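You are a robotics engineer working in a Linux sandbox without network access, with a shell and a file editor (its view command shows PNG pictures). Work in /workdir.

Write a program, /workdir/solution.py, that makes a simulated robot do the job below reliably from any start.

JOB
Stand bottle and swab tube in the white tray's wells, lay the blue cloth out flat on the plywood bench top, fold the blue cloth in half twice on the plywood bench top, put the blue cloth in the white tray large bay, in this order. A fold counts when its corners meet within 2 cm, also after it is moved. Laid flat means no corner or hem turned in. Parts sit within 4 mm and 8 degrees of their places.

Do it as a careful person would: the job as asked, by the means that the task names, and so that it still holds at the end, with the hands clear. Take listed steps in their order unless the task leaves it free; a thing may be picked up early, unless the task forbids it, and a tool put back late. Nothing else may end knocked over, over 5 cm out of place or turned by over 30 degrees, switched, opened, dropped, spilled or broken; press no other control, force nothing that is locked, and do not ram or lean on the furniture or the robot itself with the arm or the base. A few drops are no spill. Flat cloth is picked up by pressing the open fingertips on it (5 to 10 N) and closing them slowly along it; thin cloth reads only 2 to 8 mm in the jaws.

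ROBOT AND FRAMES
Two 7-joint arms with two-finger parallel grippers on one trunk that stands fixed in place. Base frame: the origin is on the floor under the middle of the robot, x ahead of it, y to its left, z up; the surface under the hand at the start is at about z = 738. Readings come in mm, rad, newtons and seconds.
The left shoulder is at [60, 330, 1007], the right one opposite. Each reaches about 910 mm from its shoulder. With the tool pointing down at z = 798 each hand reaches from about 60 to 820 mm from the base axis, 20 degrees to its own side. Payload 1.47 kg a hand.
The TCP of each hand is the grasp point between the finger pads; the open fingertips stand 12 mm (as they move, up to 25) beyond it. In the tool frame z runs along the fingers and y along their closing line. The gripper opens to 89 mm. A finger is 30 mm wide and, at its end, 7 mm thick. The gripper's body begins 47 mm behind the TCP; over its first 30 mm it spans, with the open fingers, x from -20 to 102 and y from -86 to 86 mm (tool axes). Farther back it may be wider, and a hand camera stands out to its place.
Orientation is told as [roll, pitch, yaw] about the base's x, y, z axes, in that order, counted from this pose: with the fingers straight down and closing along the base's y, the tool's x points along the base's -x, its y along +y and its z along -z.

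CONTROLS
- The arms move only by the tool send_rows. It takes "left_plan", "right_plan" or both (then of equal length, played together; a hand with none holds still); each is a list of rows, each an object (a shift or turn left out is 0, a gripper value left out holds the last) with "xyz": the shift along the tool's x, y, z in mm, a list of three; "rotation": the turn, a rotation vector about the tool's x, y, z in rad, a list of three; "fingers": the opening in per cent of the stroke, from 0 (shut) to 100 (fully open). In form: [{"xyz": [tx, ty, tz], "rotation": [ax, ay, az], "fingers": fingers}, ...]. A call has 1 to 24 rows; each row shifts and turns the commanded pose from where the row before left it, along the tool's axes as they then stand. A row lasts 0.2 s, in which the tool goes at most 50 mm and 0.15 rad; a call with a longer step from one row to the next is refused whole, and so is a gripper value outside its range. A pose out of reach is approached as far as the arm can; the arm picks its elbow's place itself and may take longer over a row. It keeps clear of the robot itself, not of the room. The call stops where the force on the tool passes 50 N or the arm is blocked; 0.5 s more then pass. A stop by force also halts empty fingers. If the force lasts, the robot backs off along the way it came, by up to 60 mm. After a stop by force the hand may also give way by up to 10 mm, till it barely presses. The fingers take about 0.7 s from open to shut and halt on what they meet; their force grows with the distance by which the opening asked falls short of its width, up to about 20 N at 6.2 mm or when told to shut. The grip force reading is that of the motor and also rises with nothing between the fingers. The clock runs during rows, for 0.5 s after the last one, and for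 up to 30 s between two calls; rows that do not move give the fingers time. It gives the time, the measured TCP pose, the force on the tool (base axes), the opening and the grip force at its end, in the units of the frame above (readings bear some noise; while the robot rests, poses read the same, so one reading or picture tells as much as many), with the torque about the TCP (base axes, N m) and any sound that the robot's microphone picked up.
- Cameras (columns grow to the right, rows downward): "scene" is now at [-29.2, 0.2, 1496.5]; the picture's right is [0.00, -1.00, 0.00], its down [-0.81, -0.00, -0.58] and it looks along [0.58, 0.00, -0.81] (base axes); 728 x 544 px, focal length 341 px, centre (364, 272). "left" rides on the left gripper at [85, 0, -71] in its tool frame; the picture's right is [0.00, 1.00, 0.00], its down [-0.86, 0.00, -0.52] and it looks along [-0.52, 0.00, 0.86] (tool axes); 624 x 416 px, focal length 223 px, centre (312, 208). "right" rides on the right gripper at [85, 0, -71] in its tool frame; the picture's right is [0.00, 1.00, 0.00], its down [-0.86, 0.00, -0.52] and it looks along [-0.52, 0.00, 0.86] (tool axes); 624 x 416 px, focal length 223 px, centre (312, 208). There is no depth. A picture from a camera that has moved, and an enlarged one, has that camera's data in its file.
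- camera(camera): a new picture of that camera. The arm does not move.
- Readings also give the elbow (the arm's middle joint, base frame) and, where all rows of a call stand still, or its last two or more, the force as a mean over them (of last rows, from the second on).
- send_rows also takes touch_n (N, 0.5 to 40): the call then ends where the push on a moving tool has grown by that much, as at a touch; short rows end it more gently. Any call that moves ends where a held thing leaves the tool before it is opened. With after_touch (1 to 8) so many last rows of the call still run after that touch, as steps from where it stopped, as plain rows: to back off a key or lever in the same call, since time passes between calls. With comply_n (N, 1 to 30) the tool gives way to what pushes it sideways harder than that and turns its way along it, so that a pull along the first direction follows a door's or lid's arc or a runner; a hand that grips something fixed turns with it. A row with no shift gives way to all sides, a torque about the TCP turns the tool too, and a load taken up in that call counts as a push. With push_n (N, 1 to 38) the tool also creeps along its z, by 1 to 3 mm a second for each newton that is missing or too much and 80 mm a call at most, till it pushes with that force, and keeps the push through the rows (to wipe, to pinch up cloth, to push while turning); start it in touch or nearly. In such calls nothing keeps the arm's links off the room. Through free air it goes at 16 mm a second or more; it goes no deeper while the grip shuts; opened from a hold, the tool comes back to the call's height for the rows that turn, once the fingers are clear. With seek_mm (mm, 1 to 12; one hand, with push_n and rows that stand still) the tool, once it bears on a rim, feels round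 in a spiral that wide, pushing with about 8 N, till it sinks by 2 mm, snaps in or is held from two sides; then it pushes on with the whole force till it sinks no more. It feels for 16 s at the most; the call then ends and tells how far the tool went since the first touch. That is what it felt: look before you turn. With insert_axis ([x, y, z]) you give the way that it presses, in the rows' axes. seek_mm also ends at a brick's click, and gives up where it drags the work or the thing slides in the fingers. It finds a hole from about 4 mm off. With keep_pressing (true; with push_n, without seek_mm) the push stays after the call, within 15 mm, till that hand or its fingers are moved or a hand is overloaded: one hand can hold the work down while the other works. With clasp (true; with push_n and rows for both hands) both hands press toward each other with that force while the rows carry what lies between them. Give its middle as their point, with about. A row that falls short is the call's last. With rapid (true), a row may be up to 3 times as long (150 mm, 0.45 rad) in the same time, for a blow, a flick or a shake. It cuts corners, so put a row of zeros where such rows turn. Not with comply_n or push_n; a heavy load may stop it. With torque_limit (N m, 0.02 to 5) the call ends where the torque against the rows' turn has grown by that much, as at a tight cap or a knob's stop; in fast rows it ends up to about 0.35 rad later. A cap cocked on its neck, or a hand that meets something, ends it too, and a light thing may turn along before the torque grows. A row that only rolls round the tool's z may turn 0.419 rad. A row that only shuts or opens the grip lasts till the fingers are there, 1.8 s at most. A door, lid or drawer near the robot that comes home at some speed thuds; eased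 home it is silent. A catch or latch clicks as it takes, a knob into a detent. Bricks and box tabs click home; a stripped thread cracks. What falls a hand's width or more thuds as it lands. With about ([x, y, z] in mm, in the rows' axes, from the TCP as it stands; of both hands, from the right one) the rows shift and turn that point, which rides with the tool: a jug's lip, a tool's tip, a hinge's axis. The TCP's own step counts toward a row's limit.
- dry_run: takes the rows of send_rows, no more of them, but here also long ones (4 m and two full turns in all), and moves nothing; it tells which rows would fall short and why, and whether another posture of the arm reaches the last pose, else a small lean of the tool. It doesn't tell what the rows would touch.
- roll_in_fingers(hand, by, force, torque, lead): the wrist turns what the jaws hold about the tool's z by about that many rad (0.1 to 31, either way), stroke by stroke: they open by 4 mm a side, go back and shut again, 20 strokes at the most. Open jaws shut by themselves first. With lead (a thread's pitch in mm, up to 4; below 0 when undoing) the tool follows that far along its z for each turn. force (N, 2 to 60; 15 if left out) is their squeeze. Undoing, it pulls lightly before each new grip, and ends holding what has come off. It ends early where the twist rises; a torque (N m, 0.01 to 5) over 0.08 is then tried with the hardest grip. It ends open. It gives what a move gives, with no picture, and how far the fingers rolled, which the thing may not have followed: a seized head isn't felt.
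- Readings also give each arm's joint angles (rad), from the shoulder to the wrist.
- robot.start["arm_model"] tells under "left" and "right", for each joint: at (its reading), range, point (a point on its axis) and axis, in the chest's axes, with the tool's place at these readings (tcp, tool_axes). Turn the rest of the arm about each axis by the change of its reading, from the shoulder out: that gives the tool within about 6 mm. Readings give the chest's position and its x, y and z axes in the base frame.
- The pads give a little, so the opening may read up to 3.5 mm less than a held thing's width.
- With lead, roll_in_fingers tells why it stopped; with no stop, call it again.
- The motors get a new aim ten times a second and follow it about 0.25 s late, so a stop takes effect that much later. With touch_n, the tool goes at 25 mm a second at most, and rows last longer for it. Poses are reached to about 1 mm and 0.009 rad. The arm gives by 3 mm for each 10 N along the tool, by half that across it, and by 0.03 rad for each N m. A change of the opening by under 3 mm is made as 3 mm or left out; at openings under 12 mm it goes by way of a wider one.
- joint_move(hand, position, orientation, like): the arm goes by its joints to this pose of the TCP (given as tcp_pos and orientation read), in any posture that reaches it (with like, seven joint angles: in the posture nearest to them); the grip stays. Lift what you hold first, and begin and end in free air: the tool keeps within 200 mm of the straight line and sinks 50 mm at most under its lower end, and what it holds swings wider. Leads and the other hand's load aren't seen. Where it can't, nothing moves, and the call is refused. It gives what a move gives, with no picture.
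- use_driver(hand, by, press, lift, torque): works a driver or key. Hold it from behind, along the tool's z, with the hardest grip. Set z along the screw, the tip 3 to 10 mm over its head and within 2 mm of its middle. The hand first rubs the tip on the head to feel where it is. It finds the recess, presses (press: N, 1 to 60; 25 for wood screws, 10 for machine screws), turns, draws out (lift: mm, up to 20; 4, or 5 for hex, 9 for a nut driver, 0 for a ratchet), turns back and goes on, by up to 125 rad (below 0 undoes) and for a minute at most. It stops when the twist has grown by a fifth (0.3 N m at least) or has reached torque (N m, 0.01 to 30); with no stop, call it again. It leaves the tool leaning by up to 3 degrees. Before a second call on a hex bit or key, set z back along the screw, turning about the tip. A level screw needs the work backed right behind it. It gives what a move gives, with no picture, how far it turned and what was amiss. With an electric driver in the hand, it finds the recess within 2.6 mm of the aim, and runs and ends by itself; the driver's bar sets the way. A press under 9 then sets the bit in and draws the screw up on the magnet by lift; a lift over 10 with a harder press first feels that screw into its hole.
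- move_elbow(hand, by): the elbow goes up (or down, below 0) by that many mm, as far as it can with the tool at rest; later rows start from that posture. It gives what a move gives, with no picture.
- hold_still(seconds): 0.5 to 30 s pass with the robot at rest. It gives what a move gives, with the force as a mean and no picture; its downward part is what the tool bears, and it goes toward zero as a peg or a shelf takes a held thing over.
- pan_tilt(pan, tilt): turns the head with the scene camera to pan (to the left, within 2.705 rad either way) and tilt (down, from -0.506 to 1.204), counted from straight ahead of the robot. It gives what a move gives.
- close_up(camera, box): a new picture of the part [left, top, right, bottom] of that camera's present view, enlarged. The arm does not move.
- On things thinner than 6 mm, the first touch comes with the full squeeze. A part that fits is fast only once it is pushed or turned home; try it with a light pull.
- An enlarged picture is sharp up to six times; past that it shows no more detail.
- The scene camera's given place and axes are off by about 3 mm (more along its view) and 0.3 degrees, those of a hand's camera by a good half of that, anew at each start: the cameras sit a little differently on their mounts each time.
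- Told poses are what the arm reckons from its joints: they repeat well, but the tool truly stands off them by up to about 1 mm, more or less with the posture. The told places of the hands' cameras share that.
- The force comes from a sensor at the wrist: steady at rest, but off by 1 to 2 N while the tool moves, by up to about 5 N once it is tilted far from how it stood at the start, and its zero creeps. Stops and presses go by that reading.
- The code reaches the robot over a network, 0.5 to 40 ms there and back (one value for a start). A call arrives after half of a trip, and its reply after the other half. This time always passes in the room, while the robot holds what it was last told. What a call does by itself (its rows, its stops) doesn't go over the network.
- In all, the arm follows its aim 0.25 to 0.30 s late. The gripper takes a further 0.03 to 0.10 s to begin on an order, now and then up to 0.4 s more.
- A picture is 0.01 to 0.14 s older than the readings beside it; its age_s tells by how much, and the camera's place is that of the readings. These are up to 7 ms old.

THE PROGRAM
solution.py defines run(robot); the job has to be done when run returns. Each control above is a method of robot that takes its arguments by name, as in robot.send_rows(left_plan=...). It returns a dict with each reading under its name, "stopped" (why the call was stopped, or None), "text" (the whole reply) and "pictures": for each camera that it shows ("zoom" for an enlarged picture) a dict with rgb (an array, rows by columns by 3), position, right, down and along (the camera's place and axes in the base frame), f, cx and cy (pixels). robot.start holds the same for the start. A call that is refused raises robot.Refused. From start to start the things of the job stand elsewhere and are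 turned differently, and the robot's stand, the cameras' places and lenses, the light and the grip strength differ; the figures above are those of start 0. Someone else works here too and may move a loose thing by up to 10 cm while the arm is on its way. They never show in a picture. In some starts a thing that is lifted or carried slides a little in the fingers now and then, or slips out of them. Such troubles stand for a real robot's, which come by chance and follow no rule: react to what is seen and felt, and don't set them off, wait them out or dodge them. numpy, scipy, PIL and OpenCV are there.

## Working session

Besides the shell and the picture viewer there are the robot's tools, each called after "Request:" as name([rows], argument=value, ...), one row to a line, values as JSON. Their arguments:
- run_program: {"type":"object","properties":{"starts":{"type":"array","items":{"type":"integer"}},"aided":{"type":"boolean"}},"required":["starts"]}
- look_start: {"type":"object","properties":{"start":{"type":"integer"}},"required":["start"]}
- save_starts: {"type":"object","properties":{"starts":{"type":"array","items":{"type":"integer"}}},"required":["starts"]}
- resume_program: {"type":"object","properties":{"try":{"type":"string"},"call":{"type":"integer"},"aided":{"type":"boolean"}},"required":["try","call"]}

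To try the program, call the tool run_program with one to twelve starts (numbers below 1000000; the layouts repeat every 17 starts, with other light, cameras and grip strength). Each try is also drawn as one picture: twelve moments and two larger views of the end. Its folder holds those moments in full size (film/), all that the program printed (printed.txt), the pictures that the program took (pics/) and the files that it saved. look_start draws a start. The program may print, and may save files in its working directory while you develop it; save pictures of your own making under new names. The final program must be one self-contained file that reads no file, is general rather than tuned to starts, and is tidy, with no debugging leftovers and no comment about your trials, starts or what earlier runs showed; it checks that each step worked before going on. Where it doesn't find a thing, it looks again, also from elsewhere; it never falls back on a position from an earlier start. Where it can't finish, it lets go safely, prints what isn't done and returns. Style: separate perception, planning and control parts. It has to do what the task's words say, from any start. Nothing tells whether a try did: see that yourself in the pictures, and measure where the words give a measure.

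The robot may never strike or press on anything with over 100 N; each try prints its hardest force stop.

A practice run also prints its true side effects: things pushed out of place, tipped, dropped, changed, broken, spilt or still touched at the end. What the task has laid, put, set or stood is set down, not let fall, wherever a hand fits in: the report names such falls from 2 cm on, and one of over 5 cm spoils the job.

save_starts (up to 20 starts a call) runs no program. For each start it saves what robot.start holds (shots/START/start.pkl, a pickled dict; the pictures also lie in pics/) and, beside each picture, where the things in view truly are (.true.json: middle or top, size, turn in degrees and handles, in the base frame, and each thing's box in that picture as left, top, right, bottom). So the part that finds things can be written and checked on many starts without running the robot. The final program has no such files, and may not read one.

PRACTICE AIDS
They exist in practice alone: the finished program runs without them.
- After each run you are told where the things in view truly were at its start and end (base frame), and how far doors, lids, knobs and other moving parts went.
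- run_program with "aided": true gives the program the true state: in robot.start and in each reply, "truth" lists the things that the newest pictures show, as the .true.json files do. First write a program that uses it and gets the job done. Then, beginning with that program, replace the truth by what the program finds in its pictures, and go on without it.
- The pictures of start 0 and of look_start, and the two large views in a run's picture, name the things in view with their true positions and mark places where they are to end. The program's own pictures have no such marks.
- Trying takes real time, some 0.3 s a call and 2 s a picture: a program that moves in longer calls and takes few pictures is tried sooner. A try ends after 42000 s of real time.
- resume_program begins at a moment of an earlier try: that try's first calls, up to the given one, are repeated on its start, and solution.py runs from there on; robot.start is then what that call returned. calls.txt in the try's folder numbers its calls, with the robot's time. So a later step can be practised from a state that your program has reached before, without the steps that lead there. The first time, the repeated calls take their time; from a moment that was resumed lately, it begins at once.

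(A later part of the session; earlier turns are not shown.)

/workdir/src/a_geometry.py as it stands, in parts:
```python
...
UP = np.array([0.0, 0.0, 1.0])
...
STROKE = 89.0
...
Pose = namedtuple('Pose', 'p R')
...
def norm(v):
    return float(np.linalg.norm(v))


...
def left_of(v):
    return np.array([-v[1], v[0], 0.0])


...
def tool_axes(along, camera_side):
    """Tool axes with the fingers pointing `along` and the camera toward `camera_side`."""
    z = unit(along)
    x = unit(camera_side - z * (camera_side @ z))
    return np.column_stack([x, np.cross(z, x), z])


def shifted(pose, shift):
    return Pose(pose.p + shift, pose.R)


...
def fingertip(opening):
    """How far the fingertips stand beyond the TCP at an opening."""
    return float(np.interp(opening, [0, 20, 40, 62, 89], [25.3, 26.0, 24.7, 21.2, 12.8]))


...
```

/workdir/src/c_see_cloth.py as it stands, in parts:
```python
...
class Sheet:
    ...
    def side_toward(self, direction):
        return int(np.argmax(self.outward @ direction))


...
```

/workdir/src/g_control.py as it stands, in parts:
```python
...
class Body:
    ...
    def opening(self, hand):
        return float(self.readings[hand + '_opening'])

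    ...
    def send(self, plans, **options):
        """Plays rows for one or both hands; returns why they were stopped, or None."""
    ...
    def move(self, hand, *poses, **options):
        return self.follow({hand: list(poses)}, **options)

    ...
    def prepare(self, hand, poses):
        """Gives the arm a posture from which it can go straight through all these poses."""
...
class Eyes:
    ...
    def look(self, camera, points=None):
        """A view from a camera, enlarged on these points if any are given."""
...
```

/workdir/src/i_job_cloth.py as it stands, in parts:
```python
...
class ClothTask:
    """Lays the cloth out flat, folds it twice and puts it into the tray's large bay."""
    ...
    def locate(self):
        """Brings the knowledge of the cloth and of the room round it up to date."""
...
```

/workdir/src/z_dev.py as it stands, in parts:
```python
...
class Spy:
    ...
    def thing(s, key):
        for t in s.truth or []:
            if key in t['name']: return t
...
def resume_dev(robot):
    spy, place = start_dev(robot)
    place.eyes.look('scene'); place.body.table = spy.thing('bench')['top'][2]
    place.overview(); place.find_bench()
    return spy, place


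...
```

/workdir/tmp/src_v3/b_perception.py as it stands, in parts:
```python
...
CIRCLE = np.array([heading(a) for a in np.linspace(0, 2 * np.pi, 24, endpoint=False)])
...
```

```bash
cd /workdir; cat src/c_see_cloth.py; cat src/g_control.py
```

```text
CLOTH_SIDE = 332.0
OUTLINE_STEP = 2.0

# A corner of the cloth's outline. Its two edges (counter-clockwise one first) are unit vectors
# away from it, with the lengths over which they run straight. A bold one is sharp and stands far out.
Corner = namedtuple('Corner', 'point index angle edges runs boldness')


def fit_line(points):
    """A point on the best line through these points, and its direction from the first to the last."""
    middle = points.mean(axis=0)
    direction = np.linalg.svd(points - middle, full_matrices=False)[2][0]
    return middle, direction * np.sign(direction @ (points[-1] - points[0]))


def crossing(first, second):
    """Where two level lines meet."""
    normal = left_of(second[1])
    slope = first[1] @ normal
    return first[0] + first[1] * ((second[0] - first[0]) @ normal) / (slope if abs(slope) > 1e-3 else 1e-3)


class Cloth:
    """The cloth's outline as seen from above, counter-clockwise in even steps, and the share of its area that shows."""

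    def __init__(self, points):
        points = gaussian_filter1d(points, 1.0, axis=0, mode='wrap')
        signed_area = cv2.contourArea(points[:, :2].astype(np.float32), True)
        loop = np.vstack([points, points[:1]])[::1 if signed_area > 0 else -1]
        walked = np.r_[0, np.cumsum(np.linalg.norm(np.diff(loop, axis=0), axis=1))]
        marks = np.arange(0, walked[-1], OUTLINE_STEP)
        self.outline = np.column_stack([np.interp(marks, walked, column) for column in loop.T])
        self.share = abs(signed_area) / CLOTH_SIDE ** 2
        self.middle = self.outline.mean(axis=0)
        self.corners = self.find_corners()
        self.sheet = fit_sheet(self)

    def stretch(self, index, start, end):
        """The outline from `start` to `end` mm after one of its points."""
        count = int(abs(end - start) / OUTLINE_STEP) + 1
        return self.outline[np.round(index + np.linspace(start, end, count) / OUTLINE_STEP).astype(int) % len(self.outline)]

    def bends(self, arm):
        """How far the outline turns left at each point, measured over `arm` mm each way."""
        count = int(arm / OUTLINE_STEP)
        after = np.roll(self.outline, -count, axis=0) - self.outline
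        before = np.roll(after, count, axis=0)
        return np.arctan2(np.cross(before, after)[:, 2], np.sum(before * after, axis=1))

    def find_corners(self):
        bends, kinks = self.bends(16), np.abs(self.bends(10)) > 0.36
        boldness = 1.55 * self.bends(70) + 1.3 * self.bends(8)
        corners = []
        for index in np.flatnonzero((bends > 0.5) & (bends == maximum_filter1d(bends, 17, mode='wrap'))):
            runs, lines = [], []
            for way in (1, -1):
                steps = np.arange(8, 260)
                kinked = np.r_[kinks[(index + way * steps[:-1]) % len(kinks)], True]
                runs.append(steps[kinked.argmax()] * OUTLINE_STEP + 4)
                lines.append(fit_line(self.stretch(index, way * 7, way * np.clip(runs[-1] - 4, 22, 50))))
            tip, point = crossing(*lines), self.outline[index]
            bluntness = np.linalg.norm(self.stretch(index, -10, 10) - tip, axis=1).min()
            angle = float(np.arccos(np.clip(lines[0][1] @ lines[1][1], -1, 1)))
            corners.append(Corner(tip if bluntness < 6 else point, index, angle, (lines[0][1], lines[1][1]), runs, boldness[index]))
        return corners

    def nearest(self, point):
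        return self.outline[np.argmin(np.linalg.norm(self.outline - point, axis=1))]


class Sheet:
    """A four-sided figure, given by its sides' lines counter-clockwise; side i runs from corner i to the next."""

    def __init__(self, lines):
        self.lines = lines
        self.corners = np.array([crossing(lines[i - 1], lines[i]) for i in range(4)])
        self.middles = (self.corners + np.roll(self.corners, -1, axis=0)) / 2
        self.lengths = np.linalg.norm(np.roll(self.corners, -1, axis=0) - self.corners, axis=1)
        self.outward = np.array([-left_of(along) for _, along in lines])
        self.middle = self.corners.mean(axis=0)
        self.diagonals = np.linalg.norm(self.corners[:2] - self.corners[2:], axis=1)

    def side_toward(self, direction):
        return int(np.argmax(self.outward @ direction))


def fit_sheet(cloth):
    """The four-sided figure that follows the cloth's outline best."""
    box = cv2.boxPoints(cv2.minAreaRect(cloth.outline[:, :2].astype(np.float32)))
    box = [at_height(p, cloth.middle[2]) for p in box[::1 if cv2.contourArea(box, True) > 0 else -1]]
    sheet = Sheet([(box[i], level(box[(i + 1) % 4] - box[i])) for i in range(4)])
    side = np.argmax([(cloth.outline - middle) @ outward for middle, outward in zip(sheet.middles, sheet.outward)], axis=0)
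    lines = []
    for i, (_, along) in enumerate(sheet.lines):
        position = (cloth.outline - sheet.middles[i]) @ along
        own = np.flatnonzero((side == i) & (np.abs(position) < 0.42 * sheet.lengths[i]))
        lines.append(fit_line(cloth.outline[own[np.argsort(position[own])]]) if len(own) > 10 else sheet.lines[i])
    return Sheet(lines)


def misfit(cloth):
    """How far the outline strays from its figure's sides, and how far it stays from its corners."""
    sheet = cloth.sheet
    outside = np.max([(cloth.outline - middle) @ outward for middle, outward in zip(sheet.middles, sheet.outward)], axis=0)
    return np.abs(outside).max(), max(apart(cloth.nearest(corner), corner) for corner in sheet.corners)


def is_open(cloth):
    """Whether the cloth lies in one layer, but for ripples and curled corners."""
    return cloth.share > 0.92 and np.ptp(cloth.sheet.lengths) < 22 and misfit(cloth)[1] < 32


def is_flat(cloth, slack):
    """Whether the cloth shows its whole square, with no hem turned in."""
    sheet = cloth.sheet
    return (cloth.share > 0.96 - 0.005 * slack and np.ptp(sheet.lengths) < 13 + slack / 2
            and np.ptp(sheet.diagonals) < 16 + slack and misfit(cloth)[0] < 9 + slack / 3)


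def is_folded(cloth, length, width):
    """Whether the outline is a clean rectangle of this size, with no layer standing out."""
    sides = cloth.sheet.lengths
    excess = np.roll(sides, int(sides[1::2].sum() > sides[::2].sum())) - [length, width, length, width]
    stray, corner = misfit(cloth)
    return -22 < excess.min() and excess.max() < 16 and stray < 15 and corner < 17


def lies_in_bay(cloth, tray):
    offsets = (cloth.outline - tray.bay()) @ tray.ahead
    return max(map(tray.distance, cloth.outline)) < 4 and offsets.max() < tray.scale * TRAY_WIDTH / 2 + 8


def refine_sheet(view, sheet, needed):
    """The figure as a hand camera sees it from nearby; None unless the needed sides are where they were."""
    blue, across = view.evidence('blue'), np.arange(-22, 22.1, 0.5)
    lines = list(sheet.lines)
    for i, (_, along) in enumerate(sheet.lines):
        points = sheet.middles[i] + np.linspace(-0.46, 0.46, 60)[:, None] * sheet.lengths[i] * along
        profiles = view.sample(blue, points[:, None] + across[:, None] * sheet.outward[i])
        counts = (profiles > 0).sum(axis=1)
        beyond = np.take_along_axis(profiles, np.minimum(counts[:, None] + np.arange(4, 9), len(across) - 1), axis=1)
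        clear = ((profiles[:, :6].min(axis=1) > 0.5) & (beyond.max(axis=1) < -0.5)
                 & (np.linalg.norm((points - view.position)[:, :2], axis=1) < 260))
        if clear.sum() >= 6:
            lines[i] = sheet.middles[i] + sheet.outward[i] * (across[0] + 0.5 * np.median(counts[clear])), along
        elif i in needed:
            return None
    return Sheet(lines)


def find_cloth(view, level_z, allowed):
    """The largest patch of blue wherever allowed(point) holds; None if there is none."""
    plan = Plan((120, -700), (1000, 700), level_z, 1.25)
    mask = (view.sample(view.evidence('blue'), plan.points) > 0).astype(np.uint8)
    for outline in blobs(cv2.morphologyEx(mask, cv2.MORPH_OPEN, disc(3)), 5000):
        if allowed(plan.place(outline).mean(axis=0)):
            return Cloth(plan.place(outline))
    return None


def has_moved(view, cloth):
    """Whether blue shows outside the cloth's known outline; the hands may hide part of it."""
    plan = Plan(cloth.outline.min(axis=0) - 100, cloth.outline.max(axis=0) + 100, cloth.middle[2], 3.0)
    outside = cv2.dilate(plan.fill(cloth.outline), disc(5)) == 0
    return np.sum(outside & (view.sample(view.evidence('blue'), plan.points) > 0.8)) * plan.cell ** 2 > 500


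def cloth_shift(view, cloth, point):
    """How far the cloth round a point lies from where its known outline has it; None if it is not there."""
    search, half = 24, 62
    wide = Plan(point - half - search, point + half + search, cloth.middle[2], 1.0)
    seen = view.sample(view.evidence('blue'), wide.points)
    expected = 2 * wide.fill(cloth.outline).astype(np.float32) - 1
    inner = seen[search:-search, search:-search]
    agreement = cv2.matchTemplate(expected, inner, cv2.TM_CCORR)[::-1, ::-1] / max(np.abs(inner).sum(), 3000)
    shifts = Plan((-search, -search), (search, search), 0, 1.0).points
    best = np.unravel_index(np.argmax(agreement - 0.0012 * np.linalg.norm(shifts, axis=2)), agreement.shape)
    return shifts[best] if agreement[best] > 0.8 and np.abs(shifts[best]).max() < search else None


def bluntness(view, sheet, index):
    """How far the cloth stays from one of the figure's corners, seen from nearby; None if it is not there."""
    seen = refine_sheet(view, sheet, ((index - 1) % 4, index))
    if seen is None:
        return None
    corner = seen.corners[index]
    plan = Plan(corner - 50, corner + 50, corner[2], 1.0)
    blue = cv2.morphologyEx((view.sample(view.evidence('blue'), plan.points) > 0).astype(np.uint8), cv2.MORPH_OPEN, disc(3))
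    return float(np.linalg.norm(plan.points - corner, axis=2)[blue > 0].min(initial=50))


def lopsidedness(view, point, lead, middle):
    """How much farther the cloth reaches ahead of a raised point than behind it."""
    blue, reaches = view.evidence('blue'), []
    starts = point + np.arange(4, 24, 2)[:, None, None] * level(middle - point)
    for way in (1, -1):
        profiles = view.sample(blue, starts + np.arange(80, 200)[:, None] * way * lead)
        reaches.append(np.median((profiles > 0).sum(axis=1)))
    return float(reaches[0] - reaches[1])

# ======================================================================================
# Control
# ======================================================================================

class Body:
    """Moves the arms and takes pictures."""

    ROWS_PER_CALL = 24
    EASY = 0.8

    def __init__(self, robot):
        self.robot = robot
        self.readings = robot.start
        chest = np.array(robot.start['chest position'], float)
        self.arms = {hand: ArmModel(hand, robot.start['arm_model'][hand], chest) for hand in SIDE}
        self.table = NOMINAL_TABLE

    def pose(self, hand):
        angles = self.readings[hand + '_orientation']
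        return Pose(np.array(self.readings[hand + '_tcp_pos'], float),
                    Rotation.from_euler('xyz', angles).as_matrix() @ TOOL_AT_ZERO)

    def joints(self, hand):
        return np.array(self.readings[hand + '_joint angles'], float)

    def opening(self, hand):
        return float(self.readings[hand + '_opening'])

    def force(self, hand):
        return np.array(self.readings[hand + '_wrist_force'], float)

    def send(self, plans, **options):
        """Plays rows for one or both hands; returns why they were stopped, or None."""
        for first in range(0, len(next(iter(plans.values()))), self.ROWS_PER_CALL):
            part = {hand + '_plan': rows[first:first + self.ROWS_PER_CALL] for hand, rows in plans.items()}
            self.readings = self.robot.send_rows(**part, **options)
            if self.readings['stopped']:
                return self.readings['stopped']
        return None

    def follow(self, paths, step=45.0, opening=None, settle=0, **options):
        """Leads the hands together through their poses; an opening may be given for each pose."""
        last = {hand: self.pose(hand) for hand in paths}
        plans = {hand: [] for hand in paths}
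        length = len(next(iter(paths.values())))
        openings = opening if isinstance(opening, list) else [opening] * length
        for index in range(length):
            count = max(steps_between(last[hand], paths[hand][index], step, 0.14) for hand in paths)
            for hand in paths:
                for pose in between(last[hand], paths[hand][index], count):
                    before = last[hand]
                    row = {'xyz': (before.R.T @ (pose.p - before.p)).tolist(),
                           'rotation': turn_vector(before.R.T @ pose.R).tolist()}
                    if openings[index] is not None:
                        row['fingers'] = 100 * min(openings[index], STROKE) / STROKE
                    plans[hand].append(row)
                    last[hand] = pose
        return self.send({hand: rows + [{}] * settle for hand, rows in plans.items()}, **options)

    def move(self, hand, *poses, **options):
        return self.follow({hand: list(poses)}, **options)

    def grip(self, hands, opening, **options):
        return self.send({hand: [{'fingers': 100 * opening / STROKE}] for hand in hands}, **options)

    def lift_off(self, hands, height):
        """Raises hands that press on something by this much, taking the load off slowly."""
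        heights = [*np.arange(0.5, 3.1, 0.5), height]
        self.follow({hand: [shifted(self.pose(hand), UP * up) for up in heights] for hand in hands}, step=20, settle=1)

    def rise(self, hands, height):
        """Lifts those hands that are lower to this height over the bench; hands close together part first."""
        if apart(self.pose('left').p, self.pose('right').p) < CLOSE_SPAN:
            self.follow({hand: [shifted(self.pose(hand), left_of(AHEAD) * SIDE[hand] * 110 + UP * 40)] for hand in SIDE})
        low = [hand for hand in hands if self.pose(hand).p[2] < self.table + height - 15]
        paths = {}
        for hand in low:
            pose = self.pose(hand)
            paths[hand] = [self.arms[hand].staging(pose, self.table + min(height, 160)),
                           self.arms[hand].staging(pose, self.table + height)]
        if paths:
            self.follow(paths)

    def go_by_joints(self, hand, pose, posture):
        """Tells whether the arm found a way to this pose and posture."""
        angles = Rotation.from_matrix(pose.R @ TOOL_AT_ZERO).as_euler('xyz')
        try:
            self.readings = self.robot.joint_move(hand=hand, position=pose.p.tolist(),
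                                                  orientation=angles.tolist(), like=posture.tolist())
        except self.robot.Refused:
            return False
        return True

    def swing(self, hand, pose, posture):
        """Changes an arm's posture by its joints, high over the bench, and in several goes if need be."""
        arm = self.arms[hand]
        self.rise([hand], TRAVEL_HEIGHT)
        for share in (0, 0.5, 0.3, 0.7):
            partway = self.joints(hand) + share * (posture - self.joints(hand))
            if share:
                self.go_by_joints(hand, arm.staging(arm.forward(partway)[0], self.table + TRAVEL_HEIGHT), partway)
            if self.go_by_joints(hand, pose, posture):
                return

    def prepare(self, hand, poses):
        """Gives the arm a posture from which it can go straight through all these poses."""
        arm = self.arms[hand]
        present = arm.track(self.joints(hand), poses)[1]
        if present > self.EASY:
            stage = arm.staging(poses[0], self.table + TRAVEL_HEIGHT)
            posture, strain = arm.best_start([stage] + poses)
            if strain < present - 0.2:
                self.swing(hand, stage, posture)

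    def park(self, *hands):
        """Takes hands out to the sides, clear of the work and of the head camera's view."""
        paths = {}
        for hand in hands:
            pose = Pose(np.array([330.0, 480.0 * SIDE[hand], self.table + TRAVEL_HEIGHT]),
                        tool_axes(-UP, AHEAD - SIDE[hand] * left_of(AHEAD)))
            if norm(pose.p - self.pose(hand).p) > 30:
                paths[hand] = [pose]
        self.rise(list(paths), TRAVEL_HEIGHT)
        for hand, poses in paths.items():
            self.prepare(hand, poses)
        if paths:
            self.follow(paths)

    def touch_down(self, hand, depth, force=3.0):
        """Lowers a hand gently by up to `depth`; tells whether it met something."""
        stop = self.move(hand, shifted(self.pose(hand), -UP * depth), step=3.0, touch_n=force)
        return stop is not None and not has_slipped(stop)


def has_slipped(stop):
    return stop is not None and 'left the tool' in stop


class Eyes:
    """Takes pictures of given places, with what is known of the cameras' errors taken out."""

    def __init__(self, robot, body):
        self.robot, self.body = robot, body
        self.at_start = {name: View(picture) for name, picture in robot.start['pictures'].items()}
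        self.tool_at_start = {hand: body.pose(hand) for hand in SIDE}
        self.corrections = {name: np.zeros(3) for name in ('scene', 'left', 'right')}

    def box(self, camera, points):
        view = self.at_start[camera]
        if camera in SIDE:
            now, then = self.body.pose(camera), self.tool_at_start[camera]
            points = then.p + (points - now.p) @ now.R @ then.R.T
        pixels = view.project(points)
        middle = (pixels.min(axis=0) + pixels.max(axis=0)) / 2
        share = np.clip((np.ptp(pixels, axis=0) / view.size).max(), 0.2, 1)
        low = np.clip(middle - view.size * share / 2, 0, view.size * (1 - share))
        return [int(v) for v in np.r_[low, low + view.size * share]]

    def look(self, camera, points=None):
        """A view from a camera, enlarged on these points if any are given."""
        if points is None:
            picture = self.robot.camera(camera=camera)['pictures'][camera]
        else:
            picture = self.robot.close_up(camera=camera, box=self.box(camera, np.asarray(points)))['pictures']['zoom']
        if camera not in SIDE:
            return View(picture, self.corrections[camera])
        tool = self.body.pose(camera)
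        view = View(picture, tool.R @ self.corrections[camera])
        view.hide_gripper(tool)
        return view

    def calibrate(self, hand):
        """Corrects a hand camera's place by the shut fingertips, seen against the plywood."""
        tool = self.body.pose(hand)
        error = fingertip_error(self.look(hand, cube(tool.p + tool.R[:, 2] * 20, 40)), tool)
        if error is not None:
            self.corrections[hand] += tool.R.T @ error
```

```bash
cd /workdir; cat src/z_dev.py; cat dev/par.py; cat dev/x16.py; cat dev/x17.py; cat dev/mk.sh; cat dev/x5.py; cat dev/x11.py
```

```text
# ---------------- dev harness
import pickle, time, traceback
np.set_printoptions(precision=1, suppress=True, linewidth=170)
class Spy:
    """Wraps the robot: saves pictures with the truth and logs calls."""
    def __init__(s, robot):
        s.r = robot; s.Refused = robot.Refused; s.k = 0; s.t0 = time.time(); s.truth = robot.start.get('truth'); s.calls = 0
        s.start = dict(robot.start); s.verbose = True; s.tag = ''
        if 'left_tcp_pos' not in s.start: s.start.update(robot.hold_still(seconds=0.5))
        if len(s.start.get('pictures') or {}) < 3: s.start['pictures'] = {c: robot.camera(camera=c)['pictures'][c] for c in ('scene', 'left', 'right')}
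        s.start.setdefault('arm_model', MODEL0); s.start.setdefault('chest position', [0, 0, 1006.8])
        s.last = s.start; s.log = open('log.txt', 'w')
    def thing(s, key):
        for t in s.truth or []:
            if key in t['name']: return t
    def say(s, *a):
        print('[%.0f]' % s.last.get('time', 0), *a, end=' '); print('   >>', *a, file=s.log, flush=True)
    def __getattr__(s, name):
        f = getattr(s.r, name)
        def call(**kw):
            t = time.time(); r = f(**kw); s.calls += 1
            if name in ('camera', 'close_up'):
                cam = kw['camera']; pic = r['pictures'][cam if name == 'camera' else 'zoom']; s.k += 1
                d = dict(pic); d['rgb'] = cv2.imencode('.png', pic['rgb'][:, :, ::-1])[1]
                d['truth'] = s.truth = r.get('truth'); d['state'] = {k: v for k, v in s.last.items() if k not in ('pictures', 'text', 'truth', 'arm_model')}
                d['table'] = getattr(getattr(s, 'body', None), 'table', None)
                pickle.dump(d, open('snap%03d_%s%s.pkl' % (s.k, cam, s.tag), 'wb'))
                print(s.calls, name, cam, 'snap', s.k, 'wall %.1f' % (time.time() - t), file=s.log, flush=True)
            elif 'left_tcp_pos' in r:
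                s.last = r
                hands = [h for h in SIDE if h + '_plan' in kw or kw.get('hand') == h]
                print(s.calls, name, 't=%.1f wall %.1f' % (r['time'], time.time() - t), {k: (len(v) if k.endswith('plan') else v) for k, v in kw.items() if k not in ('like', 'orientation', 'position')}, (r['stopped'] or '')[:120], file=s.log)
                for h in hands: print('      ', h, r[h + '_tcp_pos'], 'F', r[h + '_wrist_force'], 'o', r[h + '_opening'], r[h + '_grasp_force'], 'q', np.round(r[h + '_joint angles'], 1).tolist(), file=s.log)
                for l in r['text'].split('\n'):
                    if any(w in l for w in ('short', 'sound', 'thud', 'left the', 'slid', 'slip')) and 'none' not in l.lower(): print('       !', l[:260], file=s.log)
                s.log.flush()
            return r
        return call


def hook(owner, name, before=None, after=None):
    f = owner[name] if isinstance(owner, dict) else getattr(owner, name)
    def g(*a, **k):
        if before: before(*a, **k)
        r = f(*a, **k)
        if after: after(r, *a, **k)
        return r
    owner.__setitem__(name, g) if isinstance(owner, dict) else setattr(owner, name, g)


def start_dev(robot):
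    global note, log, gaps, SPY
    import sys
    spy = SPY = Spy(robot); G = globals()
    def note(*a): spy.say(*[{'The cloth has to be laid out again.': 'AGAIN', 'The cloth has moved.': 'MOVED', 'The bottle slipped.': 'Bslip', 'The swab tube slipped.': 'Tslip'}.get(w, w) for w in a])
    def log(*a): print('   >>', *a, file=spy.log, flush=True)
    def say(*a): print(*a, end=' '); log('say', *a)
    def own(): return np.array(spy.thing('cloth')['own_corners'])
    def record(hands):
        name = sys._getframe(2).f_code.co_name; pts = [sh.pinch.point for sh in hands.shares.values()]; t = spy.thing('cloth')
        name = {'shake_out': ('single', 'pair')[len(pts) - 1], 'fold': 'fold%d' % (1 + bool(hands.lay.radius)), '<genexpr>': 'stroke'}.get(name, name)
        near = ['%d:%.0f' % (np.argmin(d), d.min()) for d in [np.linalg.norm((own() - p)[:, :2], axis=1) for p in pts]] if t else ''
        log('#%d' % spy.k, t and t['lies_open'], name, ''.join(h[0] for h in hands.shares), *near, 'lead %.0f dir %.0f' % (np.degrees(bearing(hands.lead)), np.degrees(bearing(hands.lay.direction))))
        if name != 'stroke': print({'single': 's', 'pair': 'p', 'draw': 'D'}.get(name, name), end=' ')
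        pickle.dump({'name': name, 'score': 0, 'pinches': [tuple(sh.pinch)[:2] for sh in hands.shares.values()], 'lay': tuple(hands.lay)}, open('act%03d.pkl' % spy.k, 'wb'))
    hook(ClothHands, 'approach', record)
    def state(r, task):
        t = spy.thing('cloth'); c = task.cloth
        log('state A %.2f' % c.share, c.sheet.lengths, np.array(misfit(c)), t and t['own_corners']); log('diag', c.sheet.diagonals, 'at', np.array(task.place.bench.coordinates(c.middle)), 'room %.0f' % task.room.width)
        print('%.0f' % (100 * (t['lies_open'] if t else c.share)), end=' ')
    hook(ClothTask, 'locate', None, state)
    hook(ClothTask, 'hands_for', None, lambda r, task, pinches, *a: r or log('cannot', [p.point for p in pinches]))
    hook(ItemTask, 'uncover', None, lambda r, *a: r and say('unc'))
    hook(Body, 'go_by_joints', None, lambda r, b, hand, pose, q: r or (say('REFUSED'), log(hand, b.joints(hand), q, b.pose(hand).p, pose.p)))
    hook(ItemTask, 'lay_handier', lambda *a: say('handier'))
    hook(G, 'bluntness', None, lambda r, *a: say('b%.0f' % r if r is not None else 'b?'))
    hook(G, 'lopsidedness', None, lambda r, *a: say('e%.0f' % r))
    hook(G, 'cloth_shift', None, lambda r, *a: log('shift', r))
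    hook(G, 'plan_strokes', None, lambda r, *a: r or say('nostroke'))
    hook(ClothHands, 'unpinch', lambda h: say('un(%s)' % ' '.join('%s%.1f' % (k[0], h.body.opening(k)) for k in h.shares)))
    spy.layer = np.arange(4) * 0.01
    def held(r, hands, *a):
        if r: say('o', *[hands.body.opening(h) for h in hands.shares])
    hook(ClothHands, 'take_hold', None, held)
    def aimed(hands):
        if not hands.lay.radius: spy.layer = np.arange(4) * 0.01
        if spy.thing('cloth'):
            spy.layer = np.where((own() - hands.start) @ hands.lead < 0, round(spy.layer.max()) + 1 + spy.layer, round(spy.layer.max()) - spy.layer); log('layers', spy.layer)
    hook(ClothHands, 'lift_straight', aimed)
    def gaps(n, lead=None):
        if not spy.thing('cloth'): return
        o = own(); pairs = sorted(itertools.combinations(range(4), 2), key=lambda p: apart(o[p[0]], o[p[1]]))
        if n == 0:
            say('z%.0f' % (o[:, 2].max() - spy.body.table), 'diag %.0f %.0f' % (norm(o[0] - o[2]), norm(o[1] - o[3])))
        elif n == 1:
            d = [o[max(p, key=lambda i: spy.layer[i])] - o[min(p, key=lambda i: spy.layer[i])] for p in pairs[:2]]
            say('G1', *['(%.0f %.0f)' % (-v @ lead, v @ left_of(lead)) for v in d])
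        else:
            say('G%d=%.0f' % (n, max(norm(o[i] - o[j]) for i, j in pairs))); q = o[np.argsort(spy.layer)]; q = q - q[0]
            log('offsets', *['(%.0f %.0f %.0f)' % (-v @ lead, v @ left_of(lead), v[2]) for v in q[1:]])
    hook(ClothTask, 'fold_across', lambda t: gaps(0), lambda r, t: r and gaps(1, t.place.bench.ahead))
    hook(ClothTask, 'fold_again', None, lambda r, t: r and gaps(2, left_of(t.place.bench.ahead)))
    hook(ClothTask, 'stow', None, lambda r, t, *a: gaps(3, left_of(t.place.bench.ahead)))
    place = Workplace(spy); spy.body = place.body
    return spy, place

LAYOUTS = [[565.0, -233.0], [597.0, -334.0], [579.0, -156.0], [484.0, -222.0], [552.0, -158.0], [567.0, -228.0], [656.0, -151.0], [622.0, -159.0], [583.0, -224.0], [539.0, -197.0], [591.0, -226.0], [588.0, -188.0], [579.0, -142.0], [639.0, -135.0], [559.0, -216.0], [518.0, -154.0], [558.0, -215.0]]
def layout_of(robot):
    c = [t for t in robot.start["truth"] if "cloth" in t["name"]][0]["centre"][:2]
    return int(np.argmin(np.linalg.norm(np.array(LAYOUTS) - c, axis=1)))


def resume_dev(robot):
    spy, place = start_dev(robot)
    place.eyes.look('scene'); place.body.table = spy.thing('bench')['top'][2]
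    place.overview(); place.find_bench()
    return spy, place


def peek(place, hand, point, sides, height=45, half=45):
    for a in sides:
        pose = Pose(point - heading(a) * 35 + UP * (height + 25), tool_axes(-UP, heading(a)))
        place.body.prepare(hand, [pose]); place.body.move(hand, shifted(pose, UP * 60), pose, opening=80, settle=1)
        place.eyes.look(hand, point + CIRCLE * half + UP * 10)
FOLDING_ATTEMPTS = 2
SPREADING_MOVES = 12
MOST_LOPSIDED = 25
def trace_fold2(spy, place):
    def own(): return np.array(spy.thing('cloth')['own_corners'])
    def show(tag, lead, hands):
        place.eyes.look('right'); q = own()[np.argsort(spy.layer)]; q = q - q[0]
        log('course', tag, *['(%.0f %.0f %.0f)' % (-v @ lead, v @ left_of(lead), v[2]) for v in q[1:]])
    def reach(tag, hands):
        if not hands.lay.radius: return
        spy.tag = '_t'; place.eyes.look('left'); spy.tag = ''
        d = (own() - hands.start) @ hands.lead; top = spy.layer > 0.5
        log('reach', tag, 'top', np.sort(d[top]).round(), 'bottom', np.sort(d[~top]).round(), [place.body.opening(h) for h in SIDE])
    hook(ClothHands, 'take_hold', lambda h, *a: reach('before', h)); hook(ClothHands, 'pinch', None, lambda r, h, *a: reach('pinch', h))
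    hook(ClothHands, 'unpinch', None, lambda r, h: reach('unpinch', h)); hook(ClothHands, 'holds_evenly', None, lambda r, h: reach('lifted', h))
    plain = ClothHands.lay_down
    def lay_down(self):
        if not self.lay.radius: return plain(self)
        course = laying_course(self.lay)
        for a, b in ((0, 1), (1, 3), (3, 7), (7, 8)):
            self.carry(course[a:b], 25); show('@%d' % b, course[b - 1][1], self)
        self.let_go(60)
    ClothHands.lay_down = lay_down
def run(robot):
    global pinching_axes, PINCH_FORCE
    spy, place = resume_dev(robot); task = ClothTask(place); ahead = place.bench.ahead; left = left_of(ahead); body = place.body
    task.locate(); sheet = task.cloth.sheet
    def widths():
        spy.tag = '_t'; place.eyes.look('left'); spy.tag = ''
        o = np.array(spy.thing('cloth')['own_corners']); return np.array([apart(o[2], o[3]), apart(o[0], o[1])])
    for k, (off, tilt, force, opening, inset, pace) in enumerate(TRIALS):
        def pinching_axes(share, lead, span):
            outward = left_of(lead) * share.side
            return tool_axes(-UP * np.cos(tilt) - outward * np.sin(tilt), outward * share.camera)
        PINCH_FORCE = force
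        p = midline_pinches(sheet, left, opening, (inset, 20), 2 - off)[0]
        hands = ClothHands(place, Carry({'left': Share(p, 1, -1)}, Lay(p.point, left, 0)))
        if k == 0: hands.approach()
        body.move('left', shifted(pinch_pose(body.arms['left'], hands.shares['left'], 0), UP * 40), opening=opening)
        w = widths(); hands.pinch(pace); a = body.opening('left'); g = w - widths(); hands.rise(20)
        print('\n', (off, tilt, force, opening, inset, pace), 'gather', g, a, body.opening('left'), end=' ')
        hands.lower(20); hands.unpinch()
TRIALS = [(0, 0, 7, 46, 25, 3.5), (83, 0, 7, 46, 25, 3.5), (-83, 0, 7, 46, 25, 3.5), (0, 0.22, 7, 46, 25, 3.5), (83, 0.22, 7, 46, 25, 3.5), (-83, 0.22, 7, 46, 25, 3.5), (0, 0, 7, 46, 25, 3.5), (83, 0, 7, 46, 25, 3.5), (-83, 0, 7, 46, 25, 3.5)]
def run(robot):
    global PINCH_FORCE
    spy, place = resume_dev(robot); task = ClothTask(place); ahead = place.bench.ahead
    spy.layer = np.array([0.0, 0.01, 1.02, 1.03]); PINCH_FORCE = FORCE
    def slide_fingers(self, start, end, pace, pinned=False):
        plans = {}
        for hand, share in self.shares.items():
            shift = (self.body.pose(hand).R.T @ -left_of(self.lead) * DRAG * (end < start)).tolist()
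            plans[hand] = [{}, {}, {'xyz': shift}] + [{'xyz': shift, 'fingers': 100 * opening / STROKE} for opening in np.linspace(start, end, ROWS + 1)[1:]]
        self.body.send(plans, push_n=PINCH_FORCE)
    ClothHands.slide_fingers = slide_fingers
    def take_hold(self, *a):
        self.pinch(0); self.aim({h: s.pinch.point - left_of(self.lead) * DRAG * (ROWS + 1) for h, s in self.shares.items()}); self.rise(20); return True
    ClothHands.take_hold = take_hold
    trace_fold2(spy, place)
    task.locate(); task.fold_again()
    print(*[l[6:] for l in open('log.txt') if '>> reach' in l or '>> offsets' in l])
FORCE, DRAG, ROWS = 6, 13, 6
MOST_LOPSIDED = 99
cd /workdir; cat src/[a-y]_*.py dev/model0.py src/z_dev.py dev/par.py dev/$1.py > solution.py; python -m py_compile solution.py; date
def run(robot):
    spy, place = start_dev(robot)
    trace_fold2(spy, place)
    try:
        place.survey()
        ok = [ItemTask(place, kind).run() for kind in (BOTTLE, TUBE)]
        if not all(ok): print('items', ok)
        print(ClothTask(place).run())
    except Failure as e: print(e)
    except Exception:
        print(traceback.format_exc()[-500:])
def run(robot):
    spy, place = resume_dev(robot); task = ClothTask(place); ahead = place.bench.ahead
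    spy.layer = np.array([0.0, 0.01, 1.02, 1.03])
    task.locate(); gaps(1, ahead)
    task.fold_again(); task.stow(30)
```

```bash
cd /workdir; cat src/a_geometry.py src/d_arm.py; ls; ls -d runs/* tries/* 2>/dev/null | tail -5
```

```text
"""Stands a bottle and a swab tube in a tray's wells, then spreads, folds and stows a cloth.

Parts: geometry, perception, planning, control, and the job that strings them together.
Lengths are in mm, angles in rad, places in the robot's base frame.
"""
import copy
import itertools
from collections import namedtuple

import cv2
import numpy as np
from scipy.ndimage import gaussian_filter1d, maximum_filter1d
from scipy.optimize import minimize
from scipy.spatial.transform import Rotation

# ======================================================================================
# Geometry
# ======================================================================================

UP = np.array([0.0, 0.0, 1.0])
AHEAD = np.array([1.0, 0.0, 0.0])
SIDE = {'left': 1, 'right': -1}
TOOL_AT_ZERO = np.diag([-1.0, 1.0, -1.0])
STROKE = 89.0
FINGER_HALF_WIDTH = 15.0

Pose = namedtuple('Pose', 'p R')


class Failure(Exception):
    """A step that cannot be done."""


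class Slip(Exception):
    """A carried thing has left its hold."""


def norm(v):
    return float(np.linalg.norm(v))


def unit(v):
    return np.asarray(v, float) / max(norm(v), 1e-9)


def level(v):
    """The horizontal unit vector along v."""
    return unit([v[0], v[1], 0.0])


def left_of(v):
    return np.array([-v[1], v[0], 0.0])


def heading(angle):
    return np.array([np.cos(angle), np.sin(angle), 0.0])


def bearing(v):
    return float(np.arctan2(v[1], v[0]))


def wrap(angle):
    return (angle + np.pi) % (2 * np.pi) - np.pi


def at_height(p, z):
    return np.array([p[0], p[1], z], float)


def apart(a, b):
    """The horizontal distance between two points."""
    return float(np.hypot(a[0] - b[0], a[1] - b[1]))


def turn(vector):
    return cv2.Rodrigues(np.asarray(vector, float))[0]


def turn_vector(R):
    return Rotation.from_matrix(R).as_rotvec()


def tool_axes(along, camera_side):
    """Tool axes with the fingers pointing `along` and the camera toward `camera_side`."""
    z = unit(along)
    x = unit(camera_side - z * (camera_side @ z))
    return np.column_stack([x, np.cross(z, x), z])


def shifted(pose, shift):
    return Pose(pose.p + shift, pose.R)


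def between(a, b, count):
    """`count` evenly spaced poses from after a up to b."""
    vector = turn_vector(a.R.T @ b.R)
    return [Pose(a.p + (b.p - a.p) * s, a.R @ turn(vector * s)) for s in np.arange(1, count + 1) / count]


def steps_between(a, b, step, angle):
    return max(1, int(np.ceil(max(norm(b.p - a.p) / step, norm(turn_vector(a.R.T @ b.R)) / angle))))


def fingertip(opening):
    """How far the fingertips stand beyond the TCP at an opening."""
    return float(np.interp(opening, [0, 20, 40, 62, 89], [25.3, 26.0, 24.7, 21.2, 12.8]))


def finger_depth(R, opening):
    """How far the lowest edge of the fingers lies under the TCP."""
    return -R[2, 2] * fingertip(opening) + FINGER_HALF_WIDTH * abs(R[2, 0])


# ======================================================================================
# Planning
# ======================================================================================

WRIST_LENGTH = 247.0
TRAVEL_HEIGHT = 270.0


class ArmModel:
    """Kinematics of one arm: foresees which postures a path of the tool leads through."""

    def __init__(self, hand, model, chest):
        self.side = SIDE[hand]
        self.reference = np.array(model['at'])
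        self.low, self.high = np.array(model['range']).T
        self.points = np.array(model['point']) + chest
        self.axes = np.array([unit(a) for a in model['axis']])
        self.cross = [np.cross(np.eye(3), a) for a in self.axes]
        self.cross2 = [k @ k for k in self.cross]
        u, _, vt = np.linalg.svd(np.array(model['tool_axes']).T)
        self.tool = Pose(np.array(model['tcp']) + chest, u @ vt)
        self.shoulder = self.points[0]

    def forward(self, q):
        """The tool's pose, and a point and the axis of each joint."""
        R, t = np.eye(3), np.zeros(3)
        points, axes = np.empty((7, 3)), np.empty((7, 3))
        for i, angle in enumerate(q - self.reference):
            points[i], axes[i] = R @ self.points[i] + t, R @ self.axes[i]
            R = R + R @ (np.sin(angle) * self.cross[i] + (1 - np.cos(angle)) * self.cross2[i])
            t = points[i] - R @ self.points[i]
        return Pose(R @ self.tool.p + t, R @ self.tool.R), points, axes

    def solve(self, pose, q, like=None, rounds=8):
        """Joint angles for a pose, from q on, and the remaining error in mm."""
        for count in range(rounds):
            tool, points, axes = self.forward(q)
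            error = np.r_[(pose.p - tool.p) / 300, cv2.Rodrigues(pose.R @ tool.R.T)[0].ravel()]
            jacobian = np.vstack([np.cross(axes, tool.p - points).T / 300, axes.T])
            inverse = jacobian.T @ np.linalg.inv(jacobian @ jacobian.T + 1e-3 * np.eye(6))
            change = inverse @ error
            if like is not None and count < rounds - 5:
                pull = (like - q) * [0.5, 0.1, 0.5, 0, 0, 0, 0]
                change += pull - inverse @ (jacobian @ pull)
            largest = np.abs(change).max()
            q = np.clip(q + change / max(1, largest / 0.4), self.low + 0.04, self.high - 0.04)
            if largest < 3e-3:
                break
        return q, norm(error) * 300

    def strain(self, q):
        """Zero for an easy posture; over 1 near a joint's stop, stretched, or with the elbow low or inward."""
        margin = np.minimum(q - self.low, self.high - q)
        margin[3] = min(q[3] - 0.35, self.high[3] - 0.25 - q[3])
        elbow = self.forward(q)[1][3] - self.shoulder
        return float(np.sum(np.maximum(0, 1.3 - margin / 0.25) ** 2) + 3 * max(0, 0.35 - max(q[5], 0))
                     + 0.3 * max(0, abs(q[4]) - 1.3) + max(0, 90 - elbow[2]) / 100
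                     + max(0, -self.side * elbow[1] - 0.6 * max(elbow[0], 0) - 60) / 100)

    def track(self, q, poses):
        """The postures at the poses when the tool goes straight through them, and the worst strain."""
        last, postures, worst = self.forward(q)[0], [], 0.0
        for pose in poses:
            for part in between(last, pose, steps_between(last, pose, 90, 0.35)):
                q, error = self.solve(part, q)
                worst = max(worst, self.strain(q) + (10 + error if error > 2.5 else 0))
            last = pose
            postures.append(q)
        return postures, worst

    def postures(self, pose):
        """The distinct elbow-up postures that reach a pose."""
        wrist = pose.p - WRIST_LENGTH * pose.R[:, 2] - self.shoulder
        inward = np.arctan2(-self.side * wrist[1], wrist[0])
        found = []
        for swivel, roll in itertools.product((0.6, -0.3, 1.3), (-2.2, 0, 2.2)):
            like = np.array([inward - swivel, 0.4, swivel, 1.8, 0, 1.2, roll])
            q, error = self.solve(pose, like, like, 25)
            if error < 2 and all(np.abs(q - other).max() > 0.3 for other in found):
                found.append(q)
        return found

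    def best_start(self, poses):
        """The posture at the first pose from which the rest is easiest, and that strain."""
        best, least = None, np.inf
        for q in self.postures(poses[0]):
            strain = self.track(q, poses)[1]
            if strain < least - 0.15:
                best, least = q, strain
            if least < 0.15:
                break
        return best, least

    def staging(self, pose, height):
        """A pose in free air at this height, over the given one and within easy reach."""
        wrist = at_height(pose.p, max(height, pose.p[2])) - WRIST_LENGTH * pose.R[:, 2] - self.shoulder
        reach = np.sqrt(max(640 ** 2 - wrist[2] ** 2, 300 ** 2))
        excess = max(0.0, norm(wrist[:2]) - reach)
        return Pose(at_height(pose.p, max(height, pose.p[2])) - level(wrist) * excess, pose.R)

__pycache__
dev
pics
runs
shots
solution.py
src
start0
tmp
runs/050_start3
runs/050_start7
runs/050_start8
runs/050_start9
runs/051_start2
```

```bash
cd /workdir; python - <<'E'
s=open('dev/x16.py').read()
s=s[:s.index('TRIALS = [')]+'''TRIALS = [(0, 0.22, 7, 46, 25, 89), (70, 0.22, 2.5, 46, 25, 89), (-70, 0.22, 25, 46, 25, 89), (0, 0, 7, 46, 6, 3.5), (70, 0, 7, 26, 20, 3.5), (-70, 0, 2.0, 46, 20, 3.5), (0, 0, 7, 46, 55, 3.5), (70, 0, 25, 46, 55, 1.5), (-70, 0, 7, 46, 85, 3.5)]
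'''
open('dev/x16.py','w').write(s)
E
sh dev/mk.sh x16
```

```text
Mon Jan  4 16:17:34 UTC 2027
```

Request:
resume_program(try="035_start2", call=271, aided=true)

```text
start 2: the program ran to its end; ended at 832 s after 117 calls; force stops 0; side effects: none; picture: runs/052_start2/film.png
truly, at the start (base frame, mm): orange cleaner bottle middle [427.0, -161.0, 760.0], turned -85.0 degrees; green swab tube middle [424.0, -218.0, 754.0], turned -91.0 degrees; blue cloth middle [579.0, -156.0, 762.0], its own corners [[704.0, -212.0, 742.0], [654.0, -131.0, 742.0], [504.0, -99.0, 742.0], [529.0, -219.0, 753.0]], 28% lying open; plywood bench top top [659.0, 296.0, 742.0], turned -86.0 degrees; white tray large bay top [421.0, 378.0, 745.0], turned -86.0 degrees; white cleaning tray middle [457.0, 381.0, 756.0], turned -86.0 degrees
truly, at the end (base frame, mm): orange cleaner bottle middle [561.0, 439.0, 804.0], turned -54.0 degrees; green swab tube middle [569.0, 336.0, 785.0], turned -62.0 degrees; blue cloth middle [431.0, -52.0, 748.0], its own corners [[354.0, -190.0, 746.0], [344.0, 68.0, 751.0], [321.0, 41.0, 745.0], [356.0, -156.0, 743.0]], 42% lying open; plywood bench top top [659.0, 296.0, 742.0], turned -86.0 degrees; white tray large bay top [421.0, 378.0, 745.0], turned -86.0 degrees; white cleaning tray middle [457.0, 380.0, 756.0], turned -86.0 degrees
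50 run 
 (0, 0.22, 7, 46, 25, 89) gather [69.9 19.4] 2.0 2.0 un(l2.0) 
 (70, 0.22, 2.5, 46, 25, 89) gather [24.9 -2.3] 2.3 2.3 un(l2.3) 
 (-70, 0.22, 25, 46, 25, 89) gather [39.9 42.5] 4.3 3.6 un(l3.6) 
 (0, 0, 7, 46, 6, 3.5) gather [14.3 13.1] 3.2 2.0 un(l2.0) 
 (70, 0, 7, 26, 20, 3.5) gather [1.8 0.7] 2.0 2.0 un(l2.0) 
 (-70, 0, 2.0, 46, 20, 3.5) gather [26.3 34.1] 3.6 3.6 un(l3.6) 
 (0, 0, 7, 46, 55, 3.5) gather [13.5  2.6] 9.5 2.9 un(l2.9) 
 (70, 0, 25, 46, 55, 1.5) gather [-6.7  6.1] 87.7 68.0 un(l72.4) 
 (-70, 0, 7, 46, 85, 3.5) gather [-25.7 -18. ] 2.0 2.0 un(l2.0)
```

View /workdir/runs/052_start2/film.png

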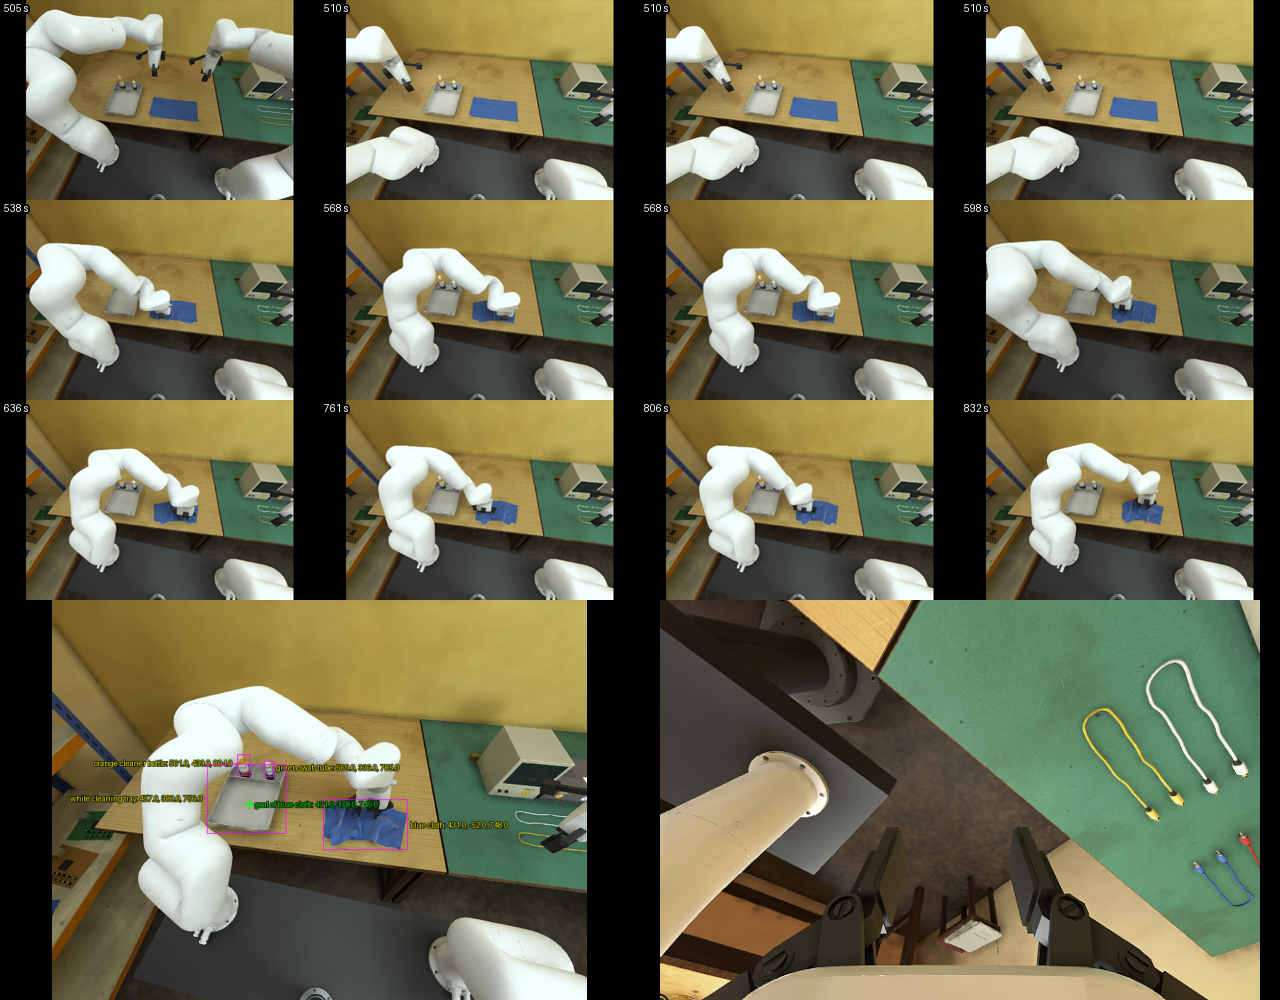

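```bash
cd /workdir; cat > dev/x18.py <<'E'
def run(robot):
    spy, place = resume_dev(robot); task = ClothTask(place); ahead = place.bench.ahead; left = left_of(ahead); body = place.body
    task.locate(); sheet = task.cloth.sheet
    side = sheet.side_toward(-ahead); out = sheet.outward[side]; along = sheet.lines[side][1]
    def own():
        spy.tag = '_t'; place.eyes.look('left', body.pose('left').p + body.pose('left').R[:, 2] * 25 + CIRCLE * 45); spy.tag = ''
        return np.array(spy.thing('cloth')['own_corners'])
    for k, (off, tilt, force, depth, pace) in enumerate(TRIALS):
        edge = sheet.middles[side] + along * off; opening = depth + 12
        def pose(o, t):
            R = tool_axes(-UP * np.cos(t) - out * np.sin(t), left)
            tip = edge - out * depth + out * o / 2 + UP * (o / 2 + 7) * np.sin(t)
            return Pose(tip - R[:, 2] * fingertip(o), R)
        p = pose(opening, tilt)
        if k == 0: body.prepare('left', [shifted(p, UP * 200), p]); body.move('left', shifted(p, UP * 200))
        body.move('left', shifted(p, UP * 30), opening=opening); a = own()
        if k == 0: print('edges', (a - edge) @ out)
        body.move('left', shifted(p, -UP * 3), step=5, touch_n=force)
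        body.send({'left': [{}, {}]}, push_n=force)
        n = int((opening - 12) / pace); os_ = np.linspace(opening, 12, n + 1)
        rows = [{}, {}] + [{'xyz': (p.R.T @ (pose(o, tilt).p - pose(o0, tilt).p)).tolist(), 'fingers': 100 * o / STROKE} for o0, o in zip(os_, os_[1:])]
        body.send({'left': rows}, push_n=force); own()
        body.send({'left': [{'xyz': [0, 0, -0.25 * force]}, {'xyz': [0, 0, -0.01]}, {'fingers': 0}]}); j = body.opening('left'); b = own()
        body.move('left', shifted(body.pose('left'), UP * 40), step=20, settle=1); c = own()
        place.eyes.look('scene', edge + CIRCLE * 60)
        print('\n', (off, tilt, force, depth, pace), j, body.opening('left'), 'moved', np.linalg.norm(b - a, axis=1), np.linalg.norm(c - a, axis=1), end=' ')
        q = body.pose('left')
        body.move('left', shifted(q, -UP * 32 + out * (depth - 8)), step=10); body.move('left', shifted(q, -UP * 32 + out * (depth + 5)), shifted(q, out * (depth + 5)), opening=40)
TRIALS = [(0, 0.08, 6, 30, 3.5), (85, 0.22, 6, 26, 3.5), (-85, 0.0, 6, 30, 3.5)]
E
sh dev/mk.sh x18
```

```text
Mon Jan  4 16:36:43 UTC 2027
```

Request:
resume_program(try="035_start2", call=271, aided=true)

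```text
start 2: the program ran to its end; ended at 568 s after 49 calls; force stops 0; side effects: none; picture: runs/053_start2/film.png
truly, at the start (base frame, mm): orange cleaner bottle middle [427.0, -161.0, 760.0], turned -85.0 degrees; green swab tube middle [424.0, -218.0, 754.0], turned -91.0 degrees; blue cloth middle [579.0, -156.0, 762.0], its own corners [[704.0, -212.0, 742.0], [654.0, -131.0, 742.0], [504.0, -99.0, 742.0], [529.0, -219.0, 753.0]], 28% lying open; plywood bench top top [659.0, 296.0, 742.0], turned -86.0 degrees; white tray large bay top [421.0, 378.0, 745.0], turned -86.0 degrees; white cleaning tray middle [457.0, 381.0, 756.0], turned -86.0 degrees
truly, at the end (base frame, mm): blue cloth middle [429.0, -4.0, 744.0], its own corners [[377.0, -176.0, 746.0], [348.0, 147.0, 744.0], [316.0, 142.0, 742.0], [358.0, -162.0, 743.0]], 51% lying open; plywood bench top top [659.0, 296.0, 742.0], turned -86.0 degrees; white tray large bay top [421.0, 378.0, 745.0], turned -86.0 degrees; white cleaning tray middle [457.0, 380.0, 756.0], turned -86.0 degrees
50 edges [ -4.8  -5.3 -15.5  -6.4]

 (0, 0.08, 6, 30, 3.5) 4.3 1.6 moved [ 4.2  6.4 18.1  6.8] [ 4.2  5.5 24.8 14.2] 
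 (85, 0.22, 6, 26, 3.5) 4.3 1.6 moved [5.5 0.  1.7 7.1] [ 4.2  0.   1.7 37.4] 
 (-85, 0.0, 6, 30, 3.5) 2.3 2.3 moved [ 0.   8.4 21.   1. ] [ 0.   9.6 38.4  1.4]
```

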